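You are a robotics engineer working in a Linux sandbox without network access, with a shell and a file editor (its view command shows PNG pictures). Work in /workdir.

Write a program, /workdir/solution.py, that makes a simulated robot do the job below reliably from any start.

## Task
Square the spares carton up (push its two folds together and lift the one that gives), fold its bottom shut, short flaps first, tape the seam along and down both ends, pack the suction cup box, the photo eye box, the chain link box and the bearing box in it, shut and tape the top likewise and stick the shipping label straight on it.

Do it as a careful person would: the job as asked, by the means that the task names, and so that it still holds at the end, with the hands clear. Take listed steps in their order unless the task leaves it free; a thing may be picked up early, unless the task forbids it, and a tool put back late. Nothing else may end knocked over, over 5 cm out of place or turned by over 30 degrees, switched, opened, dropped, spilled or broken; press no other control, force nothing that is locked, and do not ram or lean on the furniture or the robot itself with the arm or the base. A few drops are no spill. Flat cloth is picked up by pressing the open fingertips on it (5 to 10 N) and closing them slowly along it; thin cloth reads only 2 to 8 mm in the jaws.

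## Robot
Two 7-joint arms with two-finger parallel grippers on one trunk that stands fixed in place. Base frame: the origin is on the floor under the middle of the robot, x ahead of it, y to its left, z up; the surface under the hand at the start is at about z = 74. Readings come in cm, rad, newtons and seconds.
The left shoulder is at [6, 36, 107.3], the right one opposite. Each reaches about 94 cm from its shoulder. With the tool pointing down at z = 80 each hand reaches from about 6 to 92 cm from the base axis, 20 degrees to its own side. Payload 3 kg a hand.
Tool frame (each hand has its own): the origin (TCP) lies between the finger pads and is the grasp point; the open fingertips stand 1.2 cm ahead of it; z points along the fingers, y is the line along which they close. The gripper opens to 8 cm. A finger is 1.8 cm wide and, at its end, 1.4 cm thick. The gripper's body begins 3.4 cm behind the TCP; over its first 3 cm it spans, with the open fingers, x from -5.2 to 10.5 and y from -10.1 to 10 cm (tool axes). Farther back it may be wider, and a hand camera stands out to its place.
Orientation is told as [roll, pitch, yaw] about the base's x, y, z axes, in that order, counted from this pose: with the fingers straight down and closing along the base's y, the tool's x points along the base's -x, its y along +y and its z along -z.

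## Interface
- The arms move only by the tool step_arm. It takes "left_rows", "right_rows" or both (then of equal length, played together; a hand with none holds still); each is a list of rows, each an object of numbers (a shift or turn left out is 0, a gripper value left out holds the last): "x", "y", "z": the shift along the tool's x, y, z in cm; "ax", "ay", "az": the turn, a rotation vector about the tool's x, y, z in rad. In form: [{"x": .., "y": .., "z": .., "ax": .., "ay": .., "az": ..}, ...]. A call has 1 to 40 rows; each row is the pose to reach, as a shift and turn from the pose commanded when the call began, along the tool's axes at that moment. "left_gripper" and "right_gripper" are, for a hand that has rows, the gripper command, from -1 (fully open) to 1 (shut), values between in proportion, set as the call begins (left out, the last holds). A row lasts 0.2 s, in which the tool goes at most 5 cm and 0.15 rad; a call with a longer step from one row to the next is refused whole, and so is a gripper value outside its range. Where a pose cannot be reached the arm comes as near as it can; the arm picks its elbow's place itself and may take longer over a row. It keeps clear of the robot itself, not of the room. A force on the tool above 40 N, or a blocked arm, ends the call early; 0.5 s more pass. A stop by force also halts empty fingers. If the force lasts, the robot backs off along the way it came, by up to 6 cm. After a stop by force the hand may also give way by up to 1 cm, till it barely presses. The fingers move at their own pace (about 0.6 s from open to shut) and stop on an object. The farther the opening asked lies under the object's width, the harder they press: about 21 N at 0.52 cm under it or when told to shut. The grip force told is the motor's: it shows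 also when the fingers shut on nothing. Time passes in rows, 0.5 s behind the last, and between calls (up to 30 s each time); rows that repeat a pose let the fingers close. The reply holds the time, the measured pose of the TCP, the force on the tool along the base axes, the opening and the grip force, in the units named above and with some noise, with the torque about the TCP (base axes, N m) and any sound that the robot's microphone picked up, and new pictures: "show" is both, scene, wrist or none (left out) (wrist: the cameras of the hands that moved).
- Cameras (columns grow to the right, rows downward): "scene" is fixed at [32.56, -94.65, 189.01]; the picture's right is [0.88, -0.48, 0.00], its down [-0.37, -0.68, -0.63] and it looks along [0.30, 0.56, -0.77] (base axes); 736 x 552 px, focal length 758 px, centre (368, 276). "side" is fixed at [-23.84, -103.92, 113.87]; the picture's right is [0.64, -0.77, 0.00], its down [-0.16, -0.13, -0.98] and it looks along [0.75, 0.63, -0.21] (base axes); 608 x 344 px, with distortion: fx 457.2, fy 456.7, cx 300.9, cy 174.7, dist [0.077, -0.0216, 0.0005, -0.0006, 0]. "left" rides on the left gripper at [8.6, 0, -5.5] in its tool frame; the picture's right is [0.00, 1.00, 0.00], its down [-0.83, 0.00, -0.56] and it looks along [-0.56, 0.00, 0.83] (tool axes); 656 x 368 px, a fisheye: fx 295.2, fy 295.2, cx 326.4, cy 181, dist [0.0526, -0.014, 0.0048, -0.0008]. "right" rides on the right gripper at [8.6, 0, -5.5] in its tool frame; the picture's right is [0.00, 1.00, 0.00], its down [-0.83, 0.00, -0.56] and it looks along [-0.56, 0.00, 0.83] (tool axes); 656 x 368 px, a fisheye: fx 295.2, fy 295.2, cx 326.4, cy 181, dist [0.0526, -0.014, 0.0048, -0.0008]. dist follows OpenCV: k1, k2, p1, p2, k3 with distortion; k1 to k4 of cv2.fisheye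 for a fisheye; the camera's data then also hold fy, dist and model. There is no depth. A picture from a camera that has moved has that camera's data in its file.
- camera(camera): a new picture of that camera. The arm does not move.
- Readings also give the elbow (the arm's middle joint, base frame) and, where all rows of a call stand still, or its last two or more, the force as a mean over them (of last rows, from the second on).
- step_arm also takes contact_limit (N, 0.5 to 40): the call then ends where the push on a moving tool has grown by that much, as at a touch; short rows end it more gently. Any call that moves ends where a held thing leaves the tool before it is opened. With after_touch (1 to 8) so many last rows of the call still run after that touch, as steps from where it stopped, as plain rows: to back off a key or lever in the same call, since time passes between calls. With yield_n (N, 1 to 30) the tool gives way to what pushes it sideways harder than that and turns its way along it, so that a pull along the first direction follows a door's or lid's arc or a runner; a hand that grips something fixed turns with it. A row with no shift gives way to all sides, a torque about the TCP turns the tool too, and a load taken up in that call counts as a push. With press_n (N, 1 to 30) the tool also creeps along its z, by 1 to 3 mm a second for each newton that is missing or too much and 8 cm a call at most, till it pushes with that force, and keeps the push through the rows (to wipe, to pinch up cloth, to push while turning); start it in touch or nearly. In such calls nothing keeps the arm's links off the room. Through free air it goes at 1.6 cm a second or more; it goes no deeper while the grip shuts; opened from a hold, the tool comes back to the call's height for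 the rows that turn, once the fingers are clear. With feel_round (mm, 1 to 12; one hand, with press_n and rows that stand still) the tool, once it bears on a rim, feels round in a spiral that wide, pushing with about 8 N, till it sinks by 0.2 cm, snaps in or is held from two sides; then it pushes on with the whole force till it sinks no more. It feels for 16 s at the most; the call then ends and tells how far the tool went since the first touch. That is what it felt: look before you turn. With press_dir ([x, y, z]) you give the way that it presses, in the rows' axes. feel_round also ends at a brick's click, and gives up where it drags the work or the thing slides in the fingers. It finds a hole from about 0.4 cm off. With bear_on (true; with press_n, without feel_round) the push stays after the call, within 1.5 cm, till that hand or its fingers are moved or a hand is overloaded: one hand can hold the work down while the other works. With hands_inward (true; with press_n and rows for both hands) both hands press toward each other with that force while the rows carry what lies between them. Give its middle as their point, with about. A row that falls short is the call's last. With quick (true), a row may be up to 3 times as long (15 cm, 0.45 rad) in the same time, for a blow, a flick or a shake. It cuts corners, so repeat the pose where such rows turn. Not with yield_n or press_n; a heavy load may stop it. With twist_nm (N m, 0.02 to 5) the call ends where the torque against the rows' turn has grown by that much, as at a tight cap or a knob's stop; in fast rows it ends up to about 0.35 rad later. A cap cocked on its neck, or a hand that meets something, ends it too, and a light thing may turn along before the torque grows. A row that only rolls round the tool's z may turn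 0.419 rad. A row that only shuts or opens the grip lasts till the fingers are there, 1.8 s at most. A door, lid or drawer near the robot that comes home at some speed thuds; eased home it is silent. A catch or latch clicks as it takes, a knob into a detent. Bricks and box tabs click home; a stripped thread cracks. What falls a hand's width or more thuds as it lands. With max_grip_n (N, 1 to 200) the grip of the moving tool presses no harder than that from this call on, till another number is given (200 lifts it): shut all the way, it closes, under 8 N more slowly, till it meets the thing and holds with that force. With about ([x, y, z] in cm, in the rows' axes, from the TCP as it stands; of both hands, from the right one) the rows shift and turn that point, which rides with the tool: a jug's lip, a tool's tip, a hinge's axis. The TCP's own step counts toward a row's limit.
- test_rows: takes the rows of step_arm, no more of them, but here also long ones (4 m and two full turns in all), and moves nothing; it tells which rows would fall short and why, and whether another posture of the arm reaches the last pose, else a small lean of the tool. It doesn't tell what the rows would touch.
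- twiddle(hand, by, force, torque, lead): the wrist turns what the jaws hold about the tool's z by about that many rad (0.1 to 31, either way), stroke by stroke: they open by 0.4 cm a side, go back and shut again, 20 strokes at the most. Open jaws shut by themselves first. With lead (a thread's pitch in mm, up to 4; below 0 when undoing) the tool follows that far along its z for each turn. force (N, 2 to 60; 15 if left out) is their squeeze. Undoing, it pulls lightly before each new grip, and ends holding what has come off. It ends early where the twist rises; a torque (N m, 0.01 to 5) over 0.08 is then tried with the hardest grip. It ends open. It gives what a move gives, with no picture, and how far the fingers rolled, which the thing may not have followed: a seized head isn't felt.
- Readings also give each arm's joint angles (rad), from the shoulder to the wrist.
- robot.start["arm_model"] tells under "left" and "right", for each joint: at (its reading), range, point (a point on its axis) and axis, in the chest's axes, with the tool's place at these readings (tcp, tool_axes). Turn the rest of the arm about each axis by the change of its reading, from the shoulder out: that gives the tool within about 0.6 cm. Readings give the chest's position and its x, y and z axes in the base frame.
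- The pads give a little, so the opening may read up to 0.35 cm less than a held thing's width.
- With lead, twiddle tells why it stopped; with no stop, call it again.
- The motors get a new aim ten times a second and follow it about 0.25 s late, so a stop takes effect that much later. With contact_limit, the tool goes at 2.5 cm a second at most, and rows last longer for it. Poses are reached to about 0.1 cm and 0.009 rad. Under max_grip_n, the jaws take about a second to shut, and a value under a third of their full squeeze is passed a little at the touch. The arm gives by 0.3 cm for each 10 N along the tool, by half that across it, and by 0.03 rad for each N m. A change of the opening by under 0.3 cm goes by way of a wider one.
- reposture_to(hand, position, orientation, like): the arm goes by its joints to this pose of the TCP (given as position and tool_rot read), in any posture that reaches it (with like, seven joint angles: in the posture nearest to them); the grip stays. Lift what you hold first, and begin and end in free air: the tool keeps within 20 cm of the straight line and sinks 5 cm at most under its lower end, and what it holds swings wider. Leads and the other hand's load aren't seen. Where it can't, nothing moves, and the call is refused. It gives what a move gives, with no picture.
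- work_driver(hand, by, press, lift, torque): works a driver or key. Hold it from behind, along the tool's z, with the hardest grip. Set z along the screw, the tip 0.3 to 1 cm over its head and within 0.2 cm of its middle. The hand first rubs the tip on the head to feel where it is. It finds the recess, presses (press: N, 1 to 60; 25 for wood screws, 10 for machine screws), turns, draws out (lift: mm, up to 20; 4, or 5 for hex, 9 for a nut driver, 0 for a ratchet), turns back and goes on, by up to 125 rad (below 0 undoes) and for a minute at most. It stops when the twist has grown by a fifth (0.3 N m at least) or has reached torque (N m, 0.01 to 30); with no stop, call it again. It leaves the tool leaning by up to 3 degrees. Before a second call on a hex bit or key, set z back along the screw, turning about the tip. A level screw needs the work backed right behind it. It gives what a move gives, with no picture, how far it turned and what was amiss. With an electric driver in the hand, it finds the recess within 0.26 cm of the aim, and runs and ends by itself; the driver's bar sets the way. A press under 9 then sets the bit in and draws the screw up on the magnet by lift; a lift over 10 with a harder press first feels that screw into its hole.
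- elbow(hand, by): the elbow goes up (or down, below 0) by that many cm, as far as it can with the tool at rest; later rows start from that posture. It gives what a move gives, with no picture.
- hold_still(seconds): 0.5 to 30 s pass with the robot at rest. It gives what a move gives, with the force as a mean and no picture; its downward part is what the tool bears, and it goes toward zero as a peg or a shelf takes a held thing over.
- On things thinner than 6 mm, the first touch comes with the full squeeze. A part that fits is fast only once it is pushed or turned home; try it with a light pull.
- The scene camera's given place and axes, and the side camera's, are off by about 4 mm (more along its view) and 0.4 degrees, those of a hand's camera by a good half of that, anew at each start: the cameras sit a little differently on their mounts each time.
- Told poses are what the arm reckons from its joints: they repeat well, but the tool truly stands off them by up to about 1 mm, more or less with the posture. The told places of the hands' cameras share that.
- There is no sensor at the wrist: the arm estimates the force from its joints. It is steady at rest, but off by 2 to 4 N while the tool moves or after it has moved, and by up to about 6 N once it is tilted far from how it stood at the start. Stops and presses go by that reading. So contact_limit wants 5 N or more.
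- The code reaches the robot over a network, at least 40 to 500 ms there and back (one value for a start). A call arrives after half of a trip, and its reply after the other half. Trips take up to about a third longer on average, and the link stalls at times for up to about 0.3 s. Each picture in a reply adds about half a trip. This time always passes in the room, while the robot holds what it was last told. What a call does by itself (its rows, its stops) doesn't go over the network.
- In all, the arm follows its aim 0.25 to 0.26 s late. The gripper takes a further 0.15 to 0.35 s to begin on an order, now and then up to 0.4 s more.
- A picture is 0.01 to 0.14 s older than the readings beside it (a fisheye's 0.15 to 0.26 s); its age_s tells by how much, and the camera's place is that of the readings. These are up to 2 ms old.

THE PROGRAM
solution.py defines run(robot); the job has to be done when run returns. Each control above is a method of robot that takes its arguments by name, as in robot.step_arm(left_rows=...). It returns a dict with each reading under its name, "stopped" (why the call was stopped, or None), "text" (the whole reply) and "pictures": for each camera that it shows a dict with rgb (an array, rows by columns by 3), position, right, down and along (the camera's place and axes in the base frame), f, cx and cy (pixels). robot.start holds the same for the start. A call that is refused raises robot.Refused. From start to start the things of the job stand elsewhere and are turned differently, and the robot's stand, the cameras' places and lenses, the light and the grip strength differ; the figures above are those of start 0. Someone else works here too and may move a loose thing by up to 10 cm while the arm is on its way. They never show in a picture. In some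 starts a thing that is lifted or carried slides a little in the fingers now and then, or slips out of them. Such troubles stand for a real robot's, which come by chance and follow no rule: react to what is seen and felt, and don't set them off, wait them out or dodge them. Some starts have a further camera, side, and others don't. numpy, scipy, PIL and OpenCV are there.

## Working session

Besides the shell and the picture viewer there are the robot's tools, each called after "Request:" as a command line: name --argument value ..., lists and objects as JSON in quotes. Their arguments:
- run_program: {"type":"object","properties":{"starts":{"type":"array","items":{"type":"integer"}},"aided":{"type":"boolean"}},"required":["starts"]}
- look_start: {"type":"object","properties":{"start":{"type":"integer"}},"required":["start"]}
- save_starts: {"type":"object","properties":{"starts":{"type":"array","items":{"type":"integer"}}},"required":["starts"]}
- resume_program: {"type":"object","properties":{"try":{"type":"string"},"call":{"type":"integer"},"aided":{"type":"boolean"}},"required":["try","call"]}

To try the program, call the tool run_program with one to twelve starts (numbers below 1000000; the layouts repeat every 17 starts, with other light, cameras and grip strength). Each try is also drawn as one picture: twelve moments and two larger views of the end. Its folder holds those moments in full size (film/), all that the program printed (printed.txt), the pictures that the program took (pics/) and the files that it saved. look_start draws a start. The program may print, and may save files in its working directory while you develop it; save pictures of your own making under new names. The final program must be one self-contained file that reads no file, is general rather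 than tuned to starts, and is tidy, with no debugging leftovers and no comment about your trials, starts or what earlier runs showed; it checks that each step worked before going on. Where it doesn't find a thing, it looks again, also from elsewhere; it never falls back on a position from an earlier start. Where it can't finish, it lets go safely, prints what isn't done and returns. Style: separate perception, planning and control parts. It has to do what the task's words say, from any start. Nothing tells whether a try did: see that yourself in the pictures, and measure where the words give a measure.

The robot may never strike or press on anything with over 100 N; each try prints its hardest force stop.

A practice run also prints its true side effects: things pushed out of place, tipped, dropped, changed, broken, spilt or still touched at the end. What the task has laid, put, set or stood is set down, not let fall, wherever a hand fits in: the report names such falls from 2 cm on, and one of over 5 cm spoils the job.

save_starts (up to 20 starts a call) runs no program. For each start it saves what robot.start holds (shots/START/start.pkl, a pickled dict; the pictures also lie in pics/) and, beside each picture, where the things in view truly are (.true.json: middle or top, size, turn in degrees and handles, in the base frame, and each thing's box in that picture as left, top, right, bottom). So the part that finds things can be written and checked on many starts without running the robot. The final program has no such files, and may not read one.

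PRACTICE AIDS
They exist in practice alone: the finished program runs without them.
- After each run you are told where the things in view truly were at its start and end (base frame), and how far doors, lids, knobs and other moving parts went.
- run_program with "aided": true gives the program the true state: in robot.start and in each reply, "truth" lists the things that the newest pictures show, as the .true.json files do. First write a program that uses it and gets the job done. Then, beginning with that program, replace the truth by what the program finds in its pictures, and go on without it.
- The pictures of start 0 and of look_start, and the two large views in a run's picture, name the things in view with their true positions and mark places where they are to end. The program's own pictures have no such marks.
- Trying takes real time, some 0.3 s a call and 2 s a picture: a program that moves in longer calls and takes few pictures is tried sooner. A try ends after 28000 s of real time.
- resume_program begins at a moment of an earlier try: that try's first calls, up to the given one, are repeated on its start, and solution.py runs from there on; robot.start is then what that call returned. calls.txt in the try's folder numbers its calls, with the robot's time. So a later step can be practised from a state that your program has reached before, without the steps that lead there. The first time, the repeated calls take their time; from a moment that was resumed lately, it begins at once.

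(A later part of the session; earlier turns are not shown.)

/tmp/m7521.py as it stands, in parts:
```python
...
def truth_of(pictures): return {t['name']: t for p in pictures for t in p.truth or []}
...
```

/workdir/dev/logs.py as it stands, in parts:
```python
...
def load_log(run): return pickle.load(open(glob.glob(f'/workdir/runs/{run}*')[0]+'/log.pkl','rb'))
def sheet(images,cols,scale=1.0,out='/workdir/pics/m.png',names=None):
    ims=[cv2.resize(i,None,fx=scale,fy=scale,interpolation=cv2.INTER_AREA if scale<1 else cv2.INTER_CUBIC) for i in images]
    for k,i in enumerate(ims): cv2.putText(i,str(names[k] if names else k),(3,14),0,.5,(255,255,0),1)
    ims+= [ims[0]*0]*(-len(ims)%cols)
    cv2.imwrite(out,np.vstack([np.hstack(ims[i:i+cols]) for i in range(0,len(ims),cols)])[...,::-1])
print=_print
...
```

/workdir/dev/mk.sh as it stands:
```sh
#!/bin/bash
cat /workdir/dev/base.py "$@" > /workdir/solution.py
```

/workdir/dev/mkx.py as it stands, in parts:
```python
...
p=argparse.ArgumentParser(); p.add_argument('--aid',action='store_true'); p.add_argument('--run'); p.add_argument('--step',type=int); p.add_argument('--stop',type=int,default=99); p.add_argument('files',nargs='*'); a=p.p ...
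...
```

```bash
cd /workdir && cat dev/log.py dev/logs.py dev/aid.py dev/truth.py dev/mkx.py dev/dry.py src/mk.sh dev/layouts.py dev/sub.py dev/dryall.sh
```

```text
# ---------------------------------------------------------------- dev: logging, checkpoints
import pickle, time, os, sys, types, base64, zlib, traceback
def _register():
    m = types.ModuleType('sol'); m.__dict__.update(globals()); sys.modules['sol'] = m
    for c in (Pose, Block, Carton, Box, Spare, Gun, Label, World, Layout, Picture, Grasp, Waypoint, Stroke): c.__module__ = 'sol'
_init = Picture.__init__
def _pinit(self, data, *a):
    _init(self, data, *a); self.truth = data.get('truth'); self.clock = data.get('clock')
Picture.__init__ = _pinit
def _get(self): return {**{k: v for k, v in self.__dict__.items() if k in ('hand', 'told', 'pose', 'focal', 'centre', 'bend', 'gap', 'other_arm', 'truth', 'clock')}, 'rgb': cv2.imencode('.png', self.rgb)[1].tobytes()}
def _set(self, d):
    self.__dict__.update(d); self.rgb = cv2.imdecode(np.frombuffer(d['rgb'], np.uint8), 1)
    if 'occluders' in d: o = d['occluders']; self.gap = norm(o[-1, :3] - o[-5, :3]) - FINGER; o = o[:-len(hand_balls(0))]; self.other_arm = o[o[:, 3] > 0]
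Picture.__getstate__, Picture.__setstate__ = _get, _set
def brief(x):
    if isinstance(x, Carton): return f"C({x.pose.p[0]:.1f},{x.pose.p[1]:.1f},{x.pose.yaw:.0f}){'L' if x.lies else ''} k{x.skew:.0f} f" + ','.join(f'{a:.0f}' for a in x.flaps)
    if isinstance(x, Pose): return f"({x.p[0]:.1f},{x.p[1]:.1f},{x.p[2]:.1f},{x.yaw:.0f})"
    if hasattr(x, 'pose'): return type(x).__name__[0] + brief(x.pose)
    if isinstance(x, World): return f"W {x.front:.1f} {x.left:.1f}"
    if isinstance(x, dict): return ''
    return str(x)[:60]
class Proxy:
    def __init__(s, r): s.r, s.start, s.Refused, s.clock, s.n, s.pics = r, r.start, r.Refused, 0, 0, 0
    def __getattr__(s, name):
        def call(**kw):
            s.n += 1
            try: r = getattr(s.r, name)(**kw)
            except s.Refused as e: print(f'  [{s.clock:.0f}] REFUSED', name, kw.get('hand'), str(e)[:150]); raise
            s.clock = r.get('clock', s.clock)
            if name == 'camera':
                s.pics += 1
                for p in r['pictures'].values(): p['truth'] = r.get('truth'); p['clock'] = s.clock
            h = str(r.get('heard') or '').replace('rip', '').strip(', ')
            if h: print(f'  [{s.clock:.0f}] heard', h)
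            return r
        return call
LOG = []; RESUME = None; STOP = 99; QUIET = ('track_carton',); _print = print; LINES = []
def print(*a, end='\n'):
    s = ' '.join(map(str, a)); LINES.append(s + end)
    if os.environ.get('DRY') or 'experiment' in globals() or RESUME or any(k in s for k in ('TROUBLE', 'REFUSED', 'DONE', 'FAILED', 'clock', 'Error', 'None', 'False', 'thud', 'tilted')): _print(s, end=end)
def logged(name):
    fn = globals()[name]
    def call(*a, **k):
        t = time.process_time(); out = fn(*a, **k); LOG.append((STEP, name, a, k, out))
        if name not in QUIET or out is None or out.pose.distance(a[1].pose) > .6: print(f'  [{ROBOT.clock:.0f}]', name, *(s.name[:2] for s in a if isinstance(s, Spare)), brief(out), *([f'{time.process_time() - t:.0f}s'] if time.process_time() - t > 5 else []))
        return out
    globals()[name] = call
def _note(self, t): print(f'  [{ROBOT.clock:.0f}] TROUBLE', str(t)[:140], '<', ' '.join(f'{f.name}:{f.lineno}' for f in traceback.extract_tb(t.__traceback__)[:4]), np.round(self.arms.pose(LEFT).p), np.round(self.arms.pose(RIGHT).p))
Job.note = _note
_feel = Arms.feel
def _lfeel(self, *a):
    n = _feel(self, *a); print(f'  [{ROBOT.clock:.0f}] felt', n, self.force(RIGHT)); return n
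Arms.feel = _lfeel
_pictures = Arms.pictures
def _lpictures(self, hands):
    out = _pictures(self, hands); LOG.append((STEP, 'pictures', (out,), dict(aims=dict(self.aims), gaps={h: self.gap(h) for h in HANDS}), None)); return out
Arms.pictures = _lpictures
def dev_job(robot):
    global ROBOT, STEP, JOB
    _register(); STEP = 0
    for n in list(globals()):
        if n.startswith(('find_', 'track_')) or n in ('calibrate', 'is_taped'): logged(n)
    ROBOT = robot = Proxy(robot); JOB = job = Job(robot); first = 0; marks = {}
    if RESUME: first, job.world, job.layout, job.arms.mountings = pickle.loads(zlib.decompress(base64.b64decode(RESUME)))
    return job, first
def run(robot):
    global STEP
    t0 = time.time(); job, first = dev_job(robot); robot = ROBOT; marks = {}
    try:
        if 'experiment' in globals(): return experiment(job)
        for STEP, (name, step) in list(enumerate(job.steps()))[first:STOP]:
            if job.layout and STEP > 3: job.layout.room = job.layout.room[::5].astype(np.float32)
            marks[STEP] = (robot.clock, base64.b64encode(zlib.compress(pickle.dumps((STEP, job.world, job.layout, job.arms.mountings)))).decode())
            print(f'{STEP} {name} [{robot.clock:.0f}]'); step()
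        if STOP == 99: job.rest(*HANDS)
        print('DONE', end=' ')
    except Trouble as t: job.note(t); print('FAILED', end=' '); job.let_go()
    except Exception: print(traceback.format_exc()[-900:])
    finally:
        print(f'clock {robot.clock:.0f} calls {robot.n} pics {robot.pics} real {time.time() - t0:.0f} cpu {time.process_time():.0f}')
        if not os.environ.get('DRY'): open('lines.txt', 'w').write(''.join(LINES)); pickle.dump(marks, open('marks.pkl', 'wb')); pickle.dump(LOG, open('log.pkl', 'wb'))
"""loads the current sources and log.pkl files"""
import sys, subprocess, glob, os; sys.path.insert(0,'/workdir/dev')
_f=f'/tmp/m{os.getpid()}.py'; subprocess.run(['/workdir/src/mk.sh',_f,'dev/truth.py','dev/log.py']); exec(compile(open(_f).read(),_f,'exec')); _register()
np.set_printoptions(precision=2,suppress=True,linewidth=170)
def load_log(run): return pickle.load(open(glob.glob(f'/workdir/runs/{run}*')[0]+'/log.pkl','rb'))
def sheet(images,cols,scale=1.0,out='/workdir/pics/m.png',names=None):
    ims=[cv2.resize(i,None,fx=scale,fy=scale,interpolation=cv2.INTER_AREA if scale<1 else cv2.INTER_CUBIC) for i in images]
    for k,i in enumerate(ims): cv2.putText(i,str(names[k] if names else k),(3,14),0,.5,(255,255,0),1)
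    ims+= [ims[0]*0]*(-len(ims)%cols)
    cv2.imwrite(out,np.vstack([np.hstack(ims[i:i+cols]) for i in range(0,len(ims),cols)])[...,::-1])
print=_print
def drawn(p,things,scale=2,around=(),half=None):
    im=cv2.resize(p.rgb,None,fx=scale,fy=scale,interpolation=cv2.INTER_CUBIC)
    for t,c in zip(things,[(0,255,0),(255,0,255),(0,255,255),(255,255,0)]*3):
        if t is None: continue
        for s in sightings([p],t,around):
            for q in (s.pixels+.5)*scale-.5: cv2.circle(im,tuple((q*16).round().astype(int)),14,c,-1,cv2.LINE_AA,4)
    if half:
        u,v=(p.pixels(next(t for t in things if t).pose.p).clip(0,(655,367))*scale).astype(int); im=np.pad(im,((half,half),(half,half),(0,0)))[v:v+2*half,u:u+2*half]
    return im[::-1,::-1].copy()


def calibrate(pictures): return {hand: at() for hand in HANDS}
def find_carton(pictures, guesses): return true_carton(pictures, guesses[0])
def track_carton(pictures, carton):
    c = true_carton(pictures, carton); return c and replace(carton, pose=c.pose)
def find_box(pictures, spare): return true_box(pictures, spare)
def find_gun(pictures): return true_gun(pictures)
def find_label(pictures): return true_label(pictures)
def find_packed(pictures, carton, spare):
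    b = true_box(pictures, spare); b = b and Box(carton.pose.inverse() @ b.pose, b.size)
    return b if b and (np.abs(b.pose.p[:2]) < (7.5, 11)).all() else None
def find_held_gun(pictures, tool, held): print('   gun in hand', true_held_gun(pictures, tool, held)); return held
def is_taped(pictures, carton): return min(carton.flaps) > 80
def find_world(pictures):
    label = true_label(pictures); c = true_carton(pictures, Carton(at(), 2))
    KEYS = LAYOUT_KEYS; i = int(norm(np.array(KEYS) - np.r_[label.pose.p[:2], c.pose.p[:2]]).argmin())
    return World({11: 58, 12: 58.5, 16: 58.5}.get(i, 54), [38, 44, 38, 33, 33, 38, 27, 27, 36, 48, 38, 48, 43, 33, 33, 27, 48][i], c, true_gun(pictures), label, {s: true_box(pictures, s) for s in SPARES})
LAYOUT_KEYS = [[89, 1, 74, -31], [85, 0, 67, -25], [91, -9, 75, -30], [84, -5, 71, -40], [87, 4, 67, -40], [87, 4, 69, -21], [86, -7, 67, -44], [86, -9, 72, -42], [86, -4, 72, -37], [89, 14, 71, -24], [90, 3, 70, -34], [89, 13, 67, -21], [89, 12, 71, -28], [87, 2, 76, -39], [78, -6, 71, -41], [86, -9, 72, -42], [90, 9, 73, -22]]


# ---------------------------------------------------------------- dev: truth
def truth_of(pictures): return {t['name']: t for p in pictures for t in p.truth or []}
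def true_carton(pictures, like):
    T = truth_of(pictures); parts = {n[14:]: t for n, t in T.items() if n.startswith('spares carton')}
    if '' in parts: parts['front wall'] = parts['']
    walls = {n.split()[0]: t for n, t in parts.items() if n.endswith('wall')}; flaps = {tuple(n.split()[:2]): t for n, t in parts.items() if n.endswith('flap')}
    if len(walls) + len(flaps) < 3: return None
    skews = [180 - t['now'] if n == 'back' else t['now'] for n, t in walls.items() if 'now' in t]; skew = np.mean(skews) if skews else like.skew
    model = Carton(at(), skew); names = ['back', 'left', 'front', 'right']; A, B = [], []
    for n, t in walls.items(): A.append(model.wall(names.index(n)).p); B.append(t['centre'])
    for (n, e), t in flaps.items():
        k = (1, 1, 1 if e == 'bottom' else -1); f = model.flap(names.index(n), t['now'])
        A += [f.p * k, f.to_base((0, 0, 3.75)) * k]; B += [t['pivot'], t['centre']]
    A, B = np.array(A), np.array(B); R = Rotation.align_vectors(B - B.mean(0), A - A.mean(0))[0].as_matrix(); pose = Pose(B.mean(0) - R @ A.mean(0), R); end = 'bottom'
    if R[2, 2] < -.5: pose = pose @ at(axes=ry(180)); names = ['front', 'left', 'back', 'right']; end = 'top'; skew = 180 - skew
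    angles = tuple(flaps[n, end]['now'] if (n, end) in flaps else like.flaps[i] for i, n in enumerate(names))
    if abs(R[2, 2]) < .5: return replace(Carton.lying(*pose.p[:2], pose.yaw, skew), flaps=angles)
    return (Carton.on_flaps if end == 'bottom' else Carton.on_bottom)(*pose.p[:2], pose.yaw, skew=skew, flaps=angles)
def true_box(pictures, spare):
    t = truth_of(pictures).get(spare.name)
    if not t: return None
    if t['tilt'] > 20: print('   box tilted', t)
    return Box(at(*t['centre'], rz(t['yaw'])), spare.size)
def true_gun(pictures):
    for n, t in truth_of(pictures).items():
        if 'gun' in n: return Gun(at(*t['centre'], rz(t['yaw'])))
def true_label(pictures):
    t = truth_of(pictures).get('shipping label'); return t and Label(at(*t['centre'], rz(t['yaw'] + 90)))
def true_held_gun(pictures, tool, held):
    for n, t in truth_of(pictures).items():
        if 'gun' in n and 'handles' in t:
            g = tool @ held.inverse(); c, h = g.to_local(t['centre']), g.to_local(t['handles'][0])
            a = np.degrees(np.arctan2(*(c - h)[1::-1]) - np.arctan2(1.75, 9.35)); return c.round(2), round(a, 1), h.round(2)
"""mkx.py [--aid] [--run R --step N] [--stop M] [files]: builds a dev solution.py; prints the call to resume from"""
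import sys, argparse, pickle, glob, subprocess
p=argparse.ArgumentParser(); p.add_argument('--aid',action='store_true'); p.add_argument('--run'); p.add_argument('--step',type=int); p.add_argument('--stop',type=int,default=99); p.add_argument('files',nargs='*'); a=p.parse_args()
tail=f'\nSTOP = {a.stop}\n'
if a.run:
    d=glob.glob(f'/workdir/runs/{a.run}*')[0]; clock,state=pickle.load(open(d+'/marks.pkl','rb'))[a.step]; tail+=f'RESUME = "{state}"\n'
    print(d.split('/')[-1],[l.strip() for l in open(d+'/calls.txt') if l[0].isdigit() and abs(float(l.split()[1])-clock)<.8])
open('/tmp/tail.py','w').write(tail)
subprocess.run(['/workdir/src/mk.sh','solution.py','dev/truth.py']+['dev/aid.py']*a.aid+['dev/log.py','/tmp/tail.py']+a.files)
"""dry run of the whole job on an ideal world with a kinematic robot"""
import sys, os; os.environ['DRY']='1'; ARGS=sys.argv[1:]; __name__='x'
exec(open('/workdir/dev/plan17.py').read())
import fake
exec(open('/workdir/dev/log.py').read())
class R:
    class Refused(Exception): pass
    def __init__(s):
        s.q={LEFT:np.array([.18,.25,.1,1.75,-.03,1.15,.29]),RIGHT:np.array([-.03,-.06,.01,2.39,0,.81,-.02])}; s.t=0; s.gap={h:8. for h in HANDS}
        s.cmd={h:forward(h,s.q[h])[0] for h in HANDS}; s.start=s.reply()
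    def reply(s):
        r=dict(clock=s.t,stopped=None)
        for h in HANDS: r.update({h+'_position':s.cmd[h].p,h+'_tool_rot':Rotation.from_matrix(s.cmd[h].R@hanging(180)).as_euler('xyz'),h+'_force':[0,0,0],h+'_finger_gap':s.gap[h],h+'_joint angles':s.q[h]})
        return r
    def hold_still(s,seconds): s.t+=seconds; return s.reply()
    def camera(s,camera): return dict(pictures={camera:dict(rgb=np.zeros((2,2,3)),right=[1,0,0],down=[0,1,0],along=[0,0,1],position=[0,0,0],f=1,fy=1,cx=0,cy=0,dist=[0]*4)})
    def reposture_to(s,hand,position,orientation,like):
        s.cmd[hand]=Pose(np.array(position),Rotation.from_euler('xyz',orientation).as_matrix()@hanging(180)); s.q[hand]=np.array(like); s.t+=2; return s.reply()
    def elbow(s,hand,by):
        o=postures(hand,s.cmd[hand],300); s.q[hand]=o[norm(o-[-1.18,1.3,1.67,2.14,-1.87,.81,-2.51]).argmin()]; return s.reply()
    def step_arm(s,**kw):
        hs=[h for h in HANDS if h+'_rows' in kw]; c0=dict(s.cmd); m=[9,'']; err=0; dq=0; ap=99; cl=99; last=dict(c0)
        for h in hs:
            if h+'_gripper' in kw: s.gap[h]=max((1-kw[h+'_gripper'])*4,HOLDS[0] or 0)
        w=JOB.world
        for i in range(len(kw[hs[0]+'_rows'])):
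            s.t+=.2
            for h in hs:
                r=kw[h+'_rows'][i]; P=c0[h]@at(r['x'],r['y'],r['z'],Rotation.from_rotvec([r['ax'],r['ay'],r['az']]).as_matrix()); M=MIRROR[h]
                assert P.distance(last[h])<5 and P.angle(last[h])<8.5; last[h]=P
                q,e=fake.ik(s.q[h],M@P.p,M@P.R@M); dq=max(dq,np.abs(q-s.q[h]).max()); s.q[h]=q; s.cmd[h]=P; err=max(err,e*30)
                room=np.minimum(q-JOINT_MIN,JOINT_MAX-q)
                if room.min()<m[0]: m=[room.min(),f'{h[0]}q{room.argmin()+1}']
            if i%3==0 or i==len(kw[hs[0]+'_rows'])-1:
                B={h:arm_balls(h,s.q[h],hand_balls(s.gap[h])) for h in HANDS}; ap=min(ap,distance_between(*B.values()))
                if w: cl=min(cl,clearance(np.vstack([forward(h,s.q[h])[1] for h in HANDS]),w.obstacles(without=[w.carton] if STEP<5 else [])))
        if 'press_n' in kw:
            for h in hs: s.cmd[h]=GOAL[0].poses()[h]
        s.t+=.7
        if m[0]<.15 or err>.1 or dq>.5 or ap<.5 or cl<.5: print(f'    !! {ROUTINE[0]} m{m[0]:.2f}({m[1]}) err{err:.1f} dq{dq:.2f} apart{ap:.1f} links{cl:.1f}')
        return s.reply()
HOLDS=[None]; GOAL=[None]; ROUTINE=['']; NAMES={}
_stroke=stroke
def stroke(*a,**k):
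    s=_stroke(*a,**k); f=sys._getframe(1); NAMES[id(s)]=f'{f.f_code.co_name}:{f.f_lineno}'; return s
_play=Arms.play
def play(self,step):
    HOLDS[0]=step.holds; GOAL[0]=step.waypoints[-1]; ROUTINE[0]=NAMES.get(id(step)); a=dict(self.aims); _play(self,step)
    l=step.waypoints[-1].load
    if isinstance(l,Box): TRUE.boxes[[s for s in SPARES if sorted(s.size)==sorted(l.size)][0]]=l
    if ROUTINE[0].startswith('sliding') and step.press is not None:
        (h,p),=step.waypoints[-1].poses().items(); s=min(SPARES,key=lambda s:TRUE.boxes[s].pose.distance(a[h])); TRUE.boxes[s]=replace(TRUE.boxes[s],pose=TRUE.boxes[s].pose.moved(*(p.p-a[h].p)[:2]))
Arms.play=play
def feel(self,waypoints,*a): self.play(stroke(*waypoints[:9])); return 8
Arms.feel=feel
def calibrate(p): return {h:at() for h in HANDS}
def find_world(p): return replace(TRUE,boxes=dict(TRUE.boxes))
def find_carton(p,g): return g[0]
def track_carton(p,c): return c
def find_box(p,s): b=TRUE.boxes[s]; return Box(at(*b.pose.p[:2],74+b.size[2]/2,b.pose.R),b.size)
def find_gun(p): return TRUE.gun
def find_label(p): return TRUE.label
def find_held_gun(p,t,h): return h
def is_taped(p,c): return True
def find_packed(p,c,s): b=TRUE.boxes[s]; return Box(c.pose.inverse()@b.pose@at(z=-(1.2 if s in (SUCTION_CUPS,CHAIN_LINKS) else .2)),b.size)
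_go=Job.go
def go(self,paths,postures=None):
    for h,p in paths.items():
        q,e=best_posture(h,p)
        if e<0.0 and postures is None: print('    ?? ease',h,round(e,2),sys._getframe(2).f_code.co_name,brief(self.world.carton),' '.join(f'{reach(h,x):.1f}' for x in p)); 
        if q is None and postures is None: print(' '.join(f'{a.distance(b):.0f}/{a.angle(b):.0f}' for a,b in zip(p,p[1:]))); raise SystemError
    return _go(self,paths,postures)
Job.go=go
def logged(n): pass
def print(*a,**k):
    if not (isinstance(a[0],str) and a[0][0].isdigit() and a[0].endswith(']')): _print(*a,**k,flush=True)
for i in map(int,ARGS):
    TRUE=world_of(i); print('== start',i); run(R())
#!/bin/bash
# mk.sh [out] [dev files appended]
cd /workdir; out=${1:-solution.py}; shift
cat src/[0-9]*.py "$@" > $out
import pickle, glob, numpy as np
def load(i):
    d = glob.glob(f'/workdir/runs/03[01]_start{i}')[0]
    return pickle.load(open(d + '/survey.pkl', 'rb'))
if __name__ == '__main__':
    out, T = load(11)
    for n, t in T.items(): print(t)
def sub(f,a,b):
    f='/workdir/'+f; s=open(f).read(); assert s.count(a)==1,(f,a,s.count(a)); open(f,'w').write(s.replace(a,b))
def between(f,a,b,new):
    f='/workdir/'+f; s=open(f).read(); i=s.index(a); j=s.index(b,i) if b else len(s); open(f,'w').write(s[:i]+new+s[j:])
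cd /workdir; F='^  File\|^    [a-z_^~]\|Traceback\|roll.*rq7\|feel.*rq7\|setting_box.*links-\?0.[012]\|\^\^\|^$'
(python3 dev/dry.py 0 1 2 3 4 5 6 7 8 2>&1 | grep -v "$F" | cut -c1-300 > /tmp/a.txt) & python3 dev/dry.py 9 10 11 12 13 14 15 16 2>&1 | grep -v "$F" | cut -c1-300 >/tmp/b.txt; wait; cat /tmp/a.txt /tmp/b.txt | tr '\n' '~' | sed 's/~DONE clock \([0-9]*\)[^~]*/ ok \1/g' | tr '~' '\n'
```

```bash
cd /workdir && cat > /tmp/a.py <<'E'
exec(open('/workdir/dev/logs.py').read())
L=load_log('049_start2')
P=[a[0] for s,n,a,k,o in L if n=='calibrate'][0]
sheet([p.rgb[::-1,::-1].copy() for p in P],3,0.9)
for n,t in truth_of(P).items(): print({k:v for k,v in t.items() if k not in ('box',)}) if 'carton' not in n else 0
E
python3 /tmp/a.py; python3 dev/mkx.py --aid --stop 1
```

```text
{'name': 'suction cup box', 'centre': [62.0, -3.5, 75.8], 'size': [8.5, 4.8, 3.6], 'yaw': -5.0, 'tilt': 0, 'foot_top_z': [74.0, 77.6]}
{'name': 'photo eye box', 'centre': [69.1, 6.0, 75.5], 'size': [9.0, 4.4, 3.0], 'yaw': -162.0, 'tilt': 0, 'foot_top_z': [74.0, 77.0]}
{'name': 'chain link box', 'centre': [78.8, -4.2, 75.3], 'size': [7.0, 4.5, 2.6], 'yaw': -15.0, 'tilt': 0, 'foot_top_z': [74.0, 76.6]}
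{'name': 'bearing box', 'centre': [83.1, 5.0, 75.7], 'size': [5.2, 5.0, 3.4], 'yaw': -12.0, 'tilt': 0, 'foot_top_z': [74.0, 77.4]}
{'name': 'shipping label', 'centre': [90.8, -9.4, 81.5], 'size': [7.6, 11.4, 0.0], 'yaw': -88.0, 'tilt': 0, 'foot_top_z': [81.4, 81.6]}
{'name': 'red tape gun', 'centre': [77.3, -66.0, 76.9], 'size': [30.7, 12.5, 5.8], 'yaw': 15.0, 'tilt': 0, 'foot_top_z': [74.0, 79.8], 'handles': [[68.7, -70.1, 76.9]]}
```

View /workdir/pics/m.png

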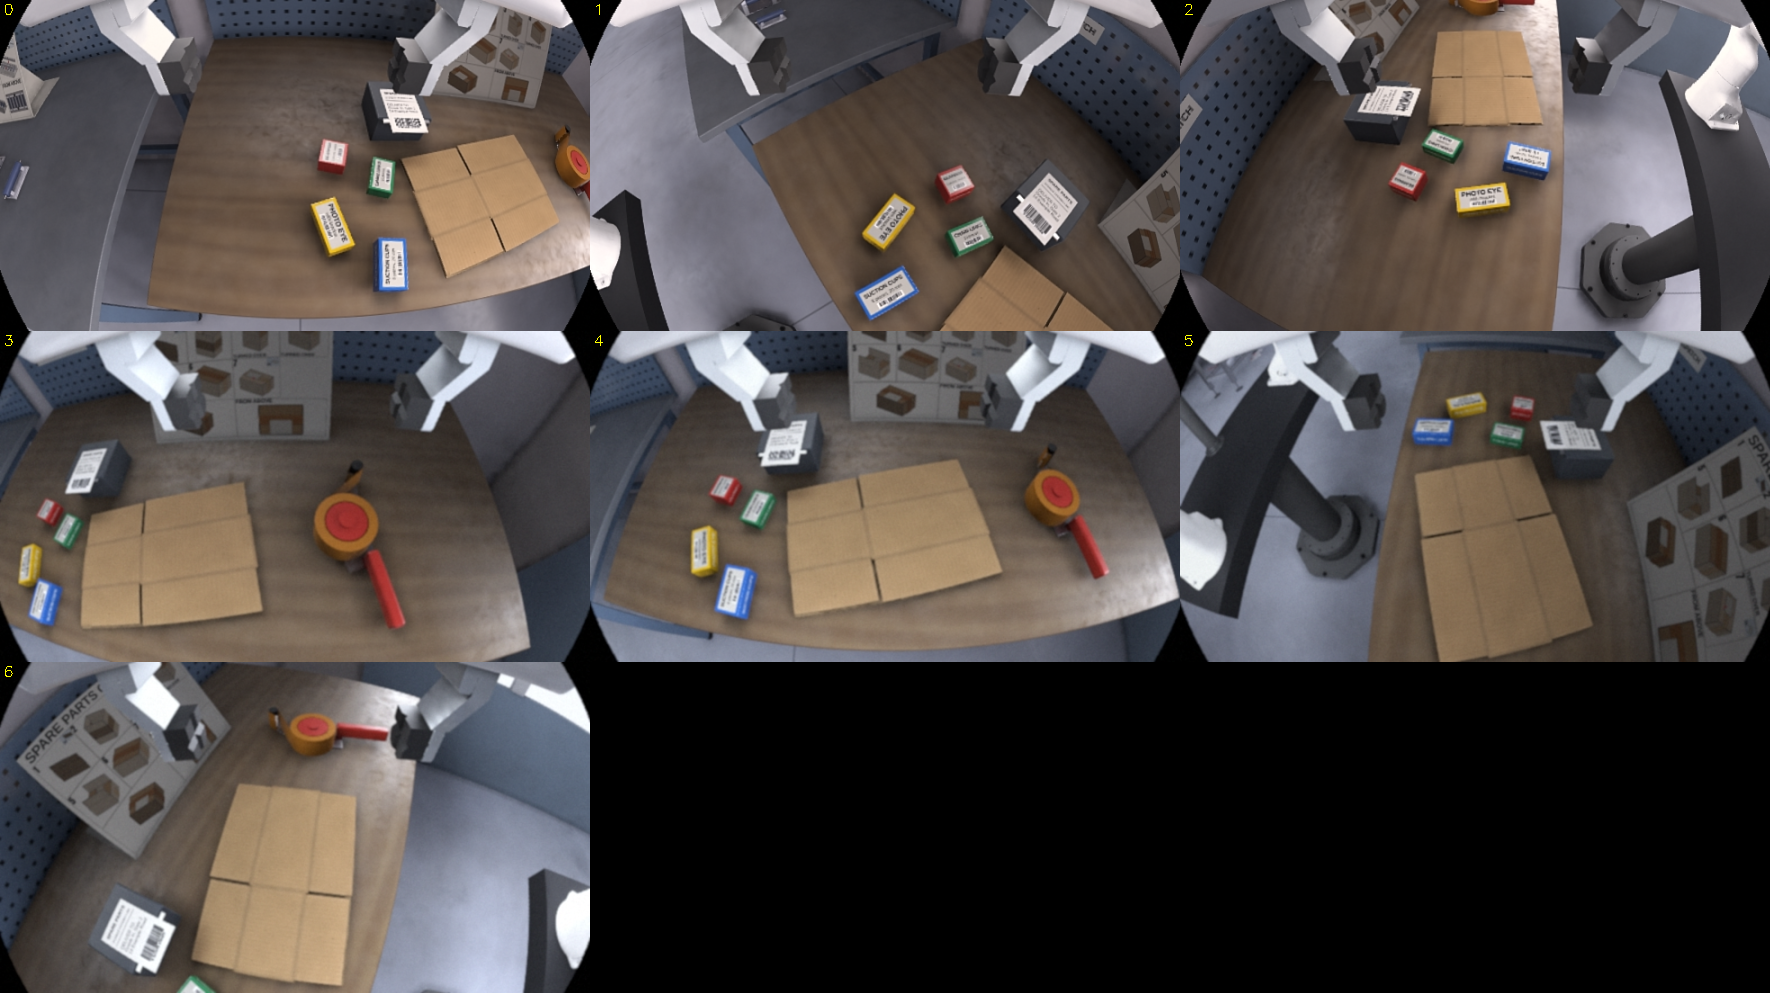

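Request:
run_program --starts '[17,18,19,20,21,22,23,24,25,26,27,28]' --aided true

```text
start 17: the program ran to its end; ended at 45 s after 33 calls; force stops 0; side effects: none; picture: runs/051_start17/film.png
truly, at the start (base frame, cm): spares carton middle [76.4, -23.7, 74.2], turned -109.0 degrees; suction cup box middle [75.5, -4.4, 75.8], turned -122.0 degrees; spares carton inside top [72.2, -22.2, 81.8], turned -109.0 degrees; photo eye box middle [72.8, 9.1, 75.5], turned 73.0 degrees; chain link box middle [63.3, 9.3, 75.3], turned 4.0 degrees; bearing box middle [83.1, 18.2, 75.7], turned -81.0 degrees; shipping label middle [89.0, 1.3, 81.5], turned -103.0 degrees; spares carton back bottom flap middle [63.1, -35.0, 75.1], turned to 0.0 degrees (shut 90.0, open 0.0); spares carton right bottom flap middle [62.4, -38.4, 74.4], turned to -0.0 degrees (shut 90.0, open 0.0); spares carton back wall middle [71.5, -37.9, 75.1], turned to 178.0 degrees (shut 90.0, open 0.0); spares carton right wall middle [70.4, -41.2, 74.4], turned to 2.0 degrees (shut 90.0, open 0.0); spares carton front bottom flap middle [68.0, -20.8, 74.2], turned to 0.0 degrees (shut 90.0, open 0.0); spares carton left bottom flap middle [69.5, -17.6, 74.8], turned to 0.0 degrees (shut 90.0, open 0.0); spares carton back top flap middle [79.9, -40.7, 75.1], turned to 0.0 degrees (shut 90.0, open 0.0); spares carton right top flap middle [78.4, -43.9, 74.4], turned to -0.0 degrees (shut 90.0, open 0.0); spares carton left wall middle [77.5, -20.4, 74.8], turned to 2.0 degrees (shut 90.0, open 0.0)
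truly, at the end (base frame, cm): spares carton middle [76.4, -23.7, 74.2], turned -109.0 degrees; suction cup box middle [75.5, -4.4, 75.8], turned -122.0 degrees; spares carton inside top [72.2, -22.2, 81.8], turned -109.0 degrees; photo eye box middle [72.8, 9.1, 75.5], turned 73.0 degrees; chain link box middle [63.3, 9.3, 75.3], turned 4.0 degrees; bearing box middle [83.1, 18.2, 75.7], turned -81.0 degrees; shipping label middle [89.0, 1.3, 81.5], turned -103.0 degrees; spares carton right bottom flap middle [62.4, -38.4, 74.4], turned to -0.0 degrees (shut 90.0, open 0.0); spares carton back bottom flap middle [63.1, -35.0, 75.1], turned to 0.0 degrees (shut 90.0, open 0.0); spares carton right wall middle [70.4, -41.2, 74.4], turned to 2.0 degrees (shut 90.0, open 0.0); spares carton back wall middle [71.5, -37.9, 75.1], turned to 178.0 degrees (shut 90.0, open 0.0); red tape gun middle [81.0, -65.5, 76.9], turned 33.0 degrees; spares carton right top flap middle [78.4, -43.9, 74.4], turned to -0.0 degrees (shut 90.0, open 0.0)
truly, parts that move: spares carton back bottom flap turns from 90 (shut) to 0 (open) degrees: 0 at the start, 0 to 0 on the way, 0 at the end; spares carton right bottom flap turns from 90 (shut) to 0 (open) degrees: -0 at the start, -0 to -0 on the way, -0 at the end; spares carton back wall turns from 90 (shut) to 0 (open) degrees: 178 at the start, 178 to 178 on the way, 178 at the end; spares carton right wall turns from 90 (shut) to 0 (open) degrees: 2 at the start, 2 to 2 on the way, 2 at the end; spares carton front bottom flap turns from 90 (shut) to 0 (open) degrees: 0 at the start, 0 to 0 on the way, 0 at the end; spares carton left bottom flap turns from 90 (shut) to 0 (open) degrees: 0 at the start, 0 to 0 on the way, 0 at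 the end; spares carton back top flap turns from 90 (shut) to 0 (open) degrees: 0 at the start, 0 to 0 on the way, 0 at the end; spares carton right top flap turns from 90 (shut) to 0 (open) degrees: -0 at the start, -0 to -0 on the way, -0 at the end
DONE clock 44 calls 33 pics 7 real 39 cpu 6

start 18: the program ran to its end; ended at 51 s after 34 calls; force stops 0; side effects: none; picture: runs/051_start18/film.png
truly, at the start (base frame, cm): spares carton middle [67.5, -17.2, 74.2], turned -92.0 degrees; suction cup box middle [62.2, 8.7, 75.8], turned 61.0 degrees; spares carton inside top [63.1, -17.1, 81.8], turned -92.0 degrees; photo eye box middle [61.5, 30.3, 75.5], turned 2.0 degrees; chain link box middle [71.8, 13.5, 75.3], turned -84.0 degrees; bearing box middle [72.2, 24.8, 75.7], turned -92.0 degrees; shipping label middle [85.3, 0.4, 81.5], turned -98.0 degrees; spares carton back bottom flap middle [58.1, -31.9, 75.1], turned to 0.0 degrees (shut 90.0, open 0.0); spares carton back wall middle [67.0, -32.2, 75.1], turned to 178.0 degrees (shut 90.0, open 0.0); spares carton right bottom flap middle [58.4, -35.4, 74.4], turned to -0.0 degrees (shut 90.0, open 0.0); spares carton right wall middle [66.8, -35.7, 74.4], turned to 2.0 degrees (shut 90.0, open 0.0); spares carton back top flap middle [75.8, -32.5, 75.1], turned to 0.0 degrees (shut 90.0, open 0.0); spares carton front bottom flap middle [58.6, -16.9, 74.2], turned to 0.0 degrees (shut 90.0, open 0.0); spares carton right top flap middle [75.3, -36.0, 74.4], turned to -0.0 degrees (shut 90.0, open 0.0); spares carton left bottom flap middle [59.1, -13.4, 74.8], turned to 0.0 degrees (shut 90.0, open 0.0); spares carton left wall middle [67.6, -13.7, 74.8], turned to 2.0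 degrees (shut 90.0, open 0.0)
truly, at the end (base frame, cm): spares carton middle [67.5, -17.2, 74.2], turned -92.0 degrees; suction cup box middle [62.2, 8.7, 75.8], turned 61.0 degrees; spares carton inside top [63.1, -17.1, 81.8], turned -92.0 degrees; photo eye box middle [61.5, 30.3, 75.5], turned 2.0 degrees; chain link box middle [71.8, 13.5, 75.3], turned -84.0 degrees; bearing box middle [72.2, 24.8, 75.7], turned -92.0 degrees; shipping label middle [85.3, 0.4, 81.5], turned -98.0 degrees; spares carton right bottom flap middle [58.4, -35.4, 74.4], turned to -0.0 degrees (shut 90.0, open 0.0); red tape gun middle [76.9, -52.5, 76.9], turned 21.0 degrees; spares carton back bottom flap middle [58.1, -31.9, 75.1], turned to 0.0 degrees (shut 90.0, open 0.0); spares carton right wall middle [66.8, -35.7, 74.4], turned to 2.0 degrees (shut 90.0, open 0.0); spares carton back wall middle [67.0, -32.2, 75.1], turned to 178.0 degrees (shut 90.0, open 0.0)
truly, parts that move: spares carton back bottom flap turns from 90 (shut) to 0 (open) degrees: 0 at the start, 0 to 0 on the way, 0 at the end; spares carton back wall turns from 90 (shut) to 0 (open) degrees: 178 at the start, 178 to 178 on the way, 178 at the end; spares carton right bottom flap turns from 90 (shut) to 0 (open) degrees: -0 at the start, -0 to -0 on the way, -0 at the end; spares carton right wall turns from 90 (shut) to 0 (open) degrees: 2 at the start, 2 to 2 on the way, 2 at the end; spares carton back top flap turns from 90 (shut) to 0 (open) degrees: 0 at the start, 0 to 0 on the way, 0 at the end; spares carton front bottom flap turns from 90 (shut) to 0 (open) degrees: 0 at the start, 0 to 0 on the way, 0 at the end; spares carton right top flap turns from 90 (shut) to 0 (open) degrees: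 -0 at the start, -0 to -0 on the way, -0 at the end; spares carton left bottom flap turns from 90 (shut) to 0 (open) degrees: 0 at the start, 0 to 0 on the way, 0 at the end
DONE clock 51 calls 34 pics 7 real 42 cpu 5

start 19: the program ran to its end; ended at 49 s after 34 calls; force stops 0; side effects: none; picture: runs/051_start19/film.png
truly, at the start (base frame, cm): spares carton middle [73.5, -22.5, 74.2], turned -78.0 degrees; suction cup box middle [62.0, -3.5, 75.8], turned -5.0 degrees; spares carton inside top [69.1, -23.4, 81.8], turned -78.0 degrees; photo eye box middle [69.1, 6.0, 75.5], turned -162.0 degrees; chain link box middle [78.8, -4.2, 75.3], turned -15.0 degrees; bearing box middle [83.1, 5.0, 75.7], turned -12.0 degrees; shipping label middle [90.8, -9.4, 81.5], turned -88.0 degrees; spares carton back bottom flap middle [67.9, -39.0, 75.1], turned to 0.0 degrees (shut 90.0, open 0.0); spares carton front bottom flap middle [64.8, -24.4, 74.2], turned to 0.0 degrees (shut 90.0, open 0.0); spares carton left bottom flap middle [64.5, -20.8, 74.8], turned to 0.0 degrees (shut 90.0, open 0.0); spares carton right bottom flap middle [69.0, -42.4, 74.4], turned to -0.0 degrees (shut 90.0, open 0.0); spares carton back wall middle [76.6, -37.2, 75.1], turned to 178.0 degrees (shut 90.0, open 0.0); spares carton left wall middle [72.8, -19.1, 74.8], turned to 2.0 degrees (shut 90.0, open 0.0); spares carton right wall middle [77.3, -40.6, 74.4], turned to 2.0 degrees (shut 90.0, open 0.0)
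truly, at the end (base frame, cm): spares carton middle [73.5, -22.5, 74.2], turned -78.0 degrees; suction cup box middle [62.0, -3.5, 75.8], turned -5.0 degrees; spares carton inside top [69.1, -23.4, 81.8], turned -78.0 degrees; photo eye box middle [69.1, 6.0, 75.5], turned -162.0 degrees; chain link box middle [78.8, -4.2, 75.3], turned -15.0 degrees; bearing box middle [83.1, 5.0, 75.7], turned -12.0 degrees; shipping label middle [90.8, -9.4, 81.5], turned -88.0 degrees; spares carton right bottom flap middle [69.0, -42.4, 74.4], turned to -0.0 degrees (shut 90.0, open 0.0); spares carton back bottom flap middle [67.9, -39.0, 75.1], turned to 0.0 degrees (shut 90.0, open 0.0); red tape gun middle [77.3, -66.0, 76.9], turned 15.0 degrees
truly, parts that move: spares carton back bottom flap turns from 90 (shut) to 0 (open) degrees: 0 at the start, 0 to 0 on the way, 0 at the end; spares carton front bottom flap turns from 90 (shut) to 0 (open) degrees: 0 at the start, 0 to 0 on the way, 0 at the end; spares carton left bottom flap turns from 90 (shut) to 0 (open) degrees: 0 at the start, 0 to 0 on the way, 0 at the end; spares carton right bottom flap turns from 90 (shut) to 0 (open) degrees: -0 at the start, -0 to -0 on the way, -0 at the end; spares carton back wall turns from 90 (shut) to 0 (open) degrees: 178 at the start, 178 to 178 on the way, 178 at the end; spares carton left wall turns from 90 (shut) to 0 (open) degrees: 2 at the start, 2 to 2 on the way, 2 at the end; spares carton right wall turns from 90 (shut) to 0 (open) degrees: 2 at the start, 2 to 2 on the way, 2 at the end; spares carton back top flap turns from 90 (shut) to 0 (open) degrees: 0 at the start, 0 to 0 on the way, 0 at the end
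DONE clock 49 calls 34 pics 7 real 41 cpu 4

start 20: the program ran to its end; ended at 50 s after 34 calls; force stops 0; side effects: none; picture: runs/051_start20/film.png
truly, at the start (base frame, cm): spares carton middle [71.6, -32.7, 74.2], turned -95.0 degrees; suction cup box middle [59.7, -3.7, 75.8], turned -122.0 degrees; spares carton inside top [67.2, -32.3, 81.8], turned -95.0 degrees; photo eye box middle [62.1, 14.6, 75.5], turned -163.0 degrees; chain link box middle [70.0, -10.8, 75.3], turned -137.0 degrees; bearing box middle [69.0, -1.0, 75.7], turned -164.0 degrees; shipping label middle [83.6, -5.0, 81.5], turned -96.0 degrees; spares carton back bottom flap middle [61.5, -46.9, 75.1], turned to 0.0 degrees (shut 90.0, open 0.0); spares carton front bottom flap middle [62.7, -31.9, 74.2], turned to 0.0 degrees (shut 90.0, open 0.0); spares carton right bottom flap middle [61.6, -50.4, 74.4], turned to -0.0 degrees (shut 90.0, open 0.0); spares carton left bottom flap middle [63.4, -28.5, 74.8], turned to 0.0 degrees (shut 90.0, open 0.0); spares carton back wall middle [70.3, -47.6, 75.1], turned to 178.0 degrees (shut 90.0, open 0.0); spares carton right wall middle [70.1, -51.1, 74.4], turned to 2.0 degrees (shut 90.0, open 0.0); spares carton left wall middle [71.9, -29.2, 74.8], turned to 2.0 degrees (shut 90.0, open 0.0); label feeder middle [86.2, -5.2, 77.7], turned -96.0 degrees; spares carton back top flap middle [79.2, -48.4, 75.1], turned to 0.0 degrees (shut 90.0, open 0.0)
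truly, at the end (base frame, cm): spares carton middle [71.6, -32.7, 74.2], turned -95.0 degrees; suction cup box middle [59.7, -3.7, 75.8], turned -122.0 degrees; spares carton inside top [67.2, -32.3, 81.8], turned -95.0 degrees; photo eye box middle [62.1, 14.6, 75.5], turned -163.0 degrees; chain link box middle [70.0, -10.8, 75.3], turned -137.0 degrees; bearing box middle [69.0, -1.0, 75.7], turned -164.0 degrees; shipping label middle [83.6, -5.0, 81.5], turned -96.0 degrees; spares carton right bottom flap middle [61.6, -50.4, 74.4], turned to -0.0 degrees (shut 90.0, open 0.0); spares carton back bottom flap middle [61.5, -46.9, 75.1], turned to 0.0 degrees (shut 90.0, open 0.0); spares carton right wall middle [70.1, -51.1, 74.4], turned to 2.0 degrees (shut 90.0, open 0.0); spares carton back wall middle [70.3, -47.6, 75.1], turned to 178.0 degrees (shut 90.0, open 0.0); spares carton right top flap middle [78.5, -51.8, 74.4], turned to -0.0 degrees (shut 90.0, open 0.0); spares carton back top flap middle [79.2, -48.4, 75.1], turned to 0.0 degrees (shut 90.0, open 0.0); spares carton front bottom flap middle [62.7, -31.9, 74.2], turned to 0.0 degrees (shut 90.0, open 0.0)
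truly, parts that move: spares carton back bottom flap turns from 90 (shut) to 0 (open) degrees: 0 at the start, 0 to 0 on the way, 0 at the end; spares carton front bottom flap turns from 90 (shut) to 0 (open) degrees: 0 at the start, 0 to 0 on the way, 0 at the end; spares carton right bottom flap turns from 90 (shut) to 0 (open) degrees: -0 at the start, -0 to -0 on the way, -0 at the end; spares carton left bottom flap turns from 90 (shut) to 0 (open) degrees: 0 at the start, 0 to 0 on the way, 0 at the end; spares carton back wall turns from 90 (shut) to 0 (open) degrees: 178 at the start, 178 to 178 on the way, 178 at the end; spares carton right wall turns from 90 (shut) to 0 (open) degrees: 2 at the start, 2 to 2 on the way, 2 at the end; spares carton left wall turns from 90 (shut) to 0 (open) degrees: 2 at the start, 2 to 2 on the way, 2 at the end; spares carton back top flap turns from 90 (shut) to 0 (open) degrees: 0 at the start, 0 to 0 on the way, 0 at the end
DONE clock 50 calls 34 pics 7 real 40 cpu 5

start 21: the program ran to its end; ended at 53 s after 34 calls; force stops 0; side effects: none; picture: runs/051_start21/film.png
truly, at the start (base frame, cm): spares carton middle [65.0, -32.3, 74.2], turned -77.0 degrees; suction cup box middle [61.8, -3.1, 75.8], turned 52.0 degrees; spares carton inside top [60.7, -33.3, 81.8], turned -77.0 degrees; photo eye box middle [77.1, -10.5, 75.5], turned -20.0 degrees; chain link box middle [67.0, 15.4, 75.3], turned 35.0 degrees; bearing box middle [77.6, 1.2, 75.7], turned 12.0 degrees; shipping label middle [87.0, 3.6, 81.5], turned -92.0 degrees; spares carton left bottom flap middle [55.9, -30.8, 74.8], turned to 0.0 degrees (shut 90.0, open 0.0); spares carton front bottom flap middle [56.4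, -34.3, 74.2], turned to 0.0 degrees (shut 90.0, open 0.0); spares carton left wall middle [64.2, -28.9, 74.8], turned to 2.0 degrees (shut 90.0, open 0.0); spares carton back bottom flap middle [59.8, -48.9, 75.1], turned to 0.0 degrees (shut 90.0, open 0.0); spares carton left top flap middle [72.5, -26.9, 74.8], turned to 0.0 degrees (shut 90.0, open 0.0); spares carton back wall middle [68.5, -46.9, 75.1], turned to 178.0 degrees (shut 90.0, open 0.0); spares carton right bottom flap middle [61.0, -52.2, 74.4], turned to -0.0 degrees (shut 90.0, open 0.0); spares carton front top flap middle [73.7, -30.2, 74.2], turned to 0.0 degrees (shut 90.0, open 0.0); spares carton right wall middle [69.3, -50.3, 74.4], turned to 2.0 degrees (shut 90.0, open 0.0)
truly, at the end (base frame, cm): spares carton middle [65.0, -32.3, 74.2], turned -77.0 degrees; suction cup box middle [61.8, -3.1, 75.8], turned 52.0 degrees; spares carton inside top [60.7, -33.3, 81.8], turned -77.0 degrees; photo eye box middle [77.1, -10.5, 75.5], turned -20.0 degrees; chain link box middle [67.0, 15.4, 75.3], turned 35.0 degrees; bearing box middle [77.6, 1.2, 75.7], turned 12.0 degrees; shipping label middle [87.0, 3.6, 81.5], turned -92.0 degrees; spares carton back bottom flap middle [59.8, -48.9, 75.1], turned to 0.0 degrees (shut 90.0, open 0.0); spares carton right bottom flap middle [61.0, -52.2, 74.4], turned to -0.0 degrees (shut 90.0, open 0.0); spares carton back wall middle [68.5, -46.9, 75.1], turned to 178.0 degrees (shut 90.0, open 0.0); spares carton right wall middle [69.3, -50.3, 74.4], turned to 2.0 degrees (shut 90.0, open 0.0); spares carton front bottom flap middle [56.4, -34.3, 74.2], turned to 0.0 degrees (shut 90.0, open 0.0); spares carton left bottom flap middle [55.9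, -30.8, 74.8], turned to 0.0 degrees (shut 90.0, open 0.0); spares carton back top flap middle [77.1, -44.8, 75.1], turned to 0.0 degrees (shut 90.0, open 0.0); spares carton right top flap middle [77.5, -48.3, 74.4], turned to -0.0 degrees (shut 90.0, open 0.0); red tape gun middle [80.4, -67.5, 76.9], turned 30.0 degrees
truly, parts that move: spares carton left bottom flap turns from 90 (shut) to 0 (open) degrees: 0 at the start, 0 to 0 on the way, 0 at the end; spares carton front bottom flap turns from 90 (shut) to 0 (open) degrees: 0 at the start, 0 to 0 on the way, 0 at the end; spares carton left wall turns from 90 (shut) to 0 (open) degrees: 2 at the start, 2 to 2 on the way, 2 at the end; spares carton back bottom flap turns from 90 (shut) to 0 (open) degrees: 0 at the start, 0 to 0 on the way, 0 at the end; spares carton left top flap turns from 90 (shut) to 0 (open) degrees: 0 at the start, 0 to 0 on the way, 0 at the end; spares carton back wall turns from 90 (shut) to 0 (open) degrees: 178 at the start, 178 to 178 on the way, 178 at the end; spares carton right bottom flap turns from 90 (shut) to 0 (open) degrees: -0 at the start, -0 to -0 on the way, -0 at the end; spares carton front top flap turns from 90 (shut) to 0 (open) degrees: 0 at the start, 0 to 0 on the way, 0 at the end
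DONE clock 53 calls 34 pics 7 real 45 cpu 5

start 22: the program ran to its end; ended at 52 s after 34 calls; force stops 0; side effects: none; picture: runs/051_start22/film.png
truly, at the start (base frame, cm): spares carton middle [68.6, -13.7, 74.2], turned -90.0 degrees; suction cup box middle [64.7, 3.9, 75.8], turned -78.0 degrees; spares carton inside top [64.1, -13.7, 81.8], turned -90.0 degrees; photo eye box middle [65.5, 29.1, 75.5], turned 75.0 degrees; chain link box middle [75.0, 4.5, 75.3], turned 11.0 degrees; bearing box middle [74.2, 21.3, 75.7], turned 172.0 degrees; shipping label middle [87.0, 3.7, 81.5], turned -68.0 degrees; spares carton back bottom flap middle [59.7, -28.7, 75.1], turned to 0.0 degrees (shut 90.0, open 0.0); spares carton front bottom flap middle [59.7, -13.7, 74.2], turned to 0.0 degrees (shut 90.0, open 0.0); spares carton left bottom flap middle [60.0, -10.2, 74.8], turned to 0.0 degrees (shut 90.0, open 0.0); spares carton right bottom flap middle [60.1, -32.2, 74.4], turned to -0.0 degrees (shut 90.0, open 0.0); spares carton back wall middle [68.6, -28.7, 75.1], turned to 178.0 degrees (shut 90.0, open 0.0); spares carton left wall middle [68.5, -10.2, 74.8], turned to 2.0 degrees (shut 90.0, open 0.0); spares carton right wall middle [68.6, -32.2, 74.4], turned to 2.0 degrees (shut 90.0, open 0.0); spares carton back top flap middle [77.5, -28.6, 75.1], turned to 0.0 degrees (shut 90.0, open 0.0); spares carton front top flap middle [77.4, -13.7, 74.2], turned to 0.0 degrees (shut 90.0, open 0.0)
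truly, at the end (base frame, cm): spares carton middle [68.6, -13.7, 74.2], turned -90.0 degrees; suction cup box middle [64.7, 3.9, 75.8], turned -78.0 degrees; spares carton inside top [64.1, -13.7, 81.8], turned -90.0 degrees; photo eye box middle [65.5, 29.1, 75.5], turned 75.0 degrees; chain link box middle [75.0, 4.5, 75.3], turned 11.0 degrees; bearing box middle [74.2, 21.3, 75.7], turned 172.0 degrees; shipping label middle [87.0, 3.7, 81.5], turned -68.0 degrees; spares carton right bottom flap middle [60.1, -32.2, 74.4], turned to -0.0 degrees (shut 90.0, open 0.0); spares carton back bottom flap middle [59.7, -28.7, 75.1], turned to 0.0 degrees (shut 90.0, open 0.0)
truly, parts that move: spares carton back bottom flap turns from 90 (shut) to 0 (open) degrees: 0 at the start, 0 to 0 on the way, 0 at the end; spares carton front bottom flap turns from 90 (shut) to 0 (open) degrees: 0 at the start, 0 to 0 on the way, 0 at the end; spares carton left bottom flap turns from 90 (shut) to 0 (open) degrees: 0 at the start, 0 to 0 on the way, 0 at the end; spares carton right bottom flap turns from 90 (shut) to 0 (open) degrees: -0 at the start, -0 to -0 on the way, -0 at the end; spares carton back wall turns from 90 (shut) to 0 (open) degrees: 178 at the start, 178 to 178 on the way, 178 at the end; spares carton left wall turns from 90 (shut) to 0 (open) degrees: 2 at the start, 2 to 2 on the way, 2 at the end; spares carton right wall turns from 90 (shut) to 0 (open) degrees: 2 at the start, 2 to 2 on the way, 2 at the end; spares carton back top flap turns from 90 (shut) to 0 (open) degrees: 0 at the start, 0 to 0 on the way, 0 at the end
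DONE clock 52 calls 34 pics 7 real 43 cpu 4

start 23: the program ran to its end; ended at 51 s after 34 calls; force stops 0; side effects: none; picture: runs/051_start23/film.png
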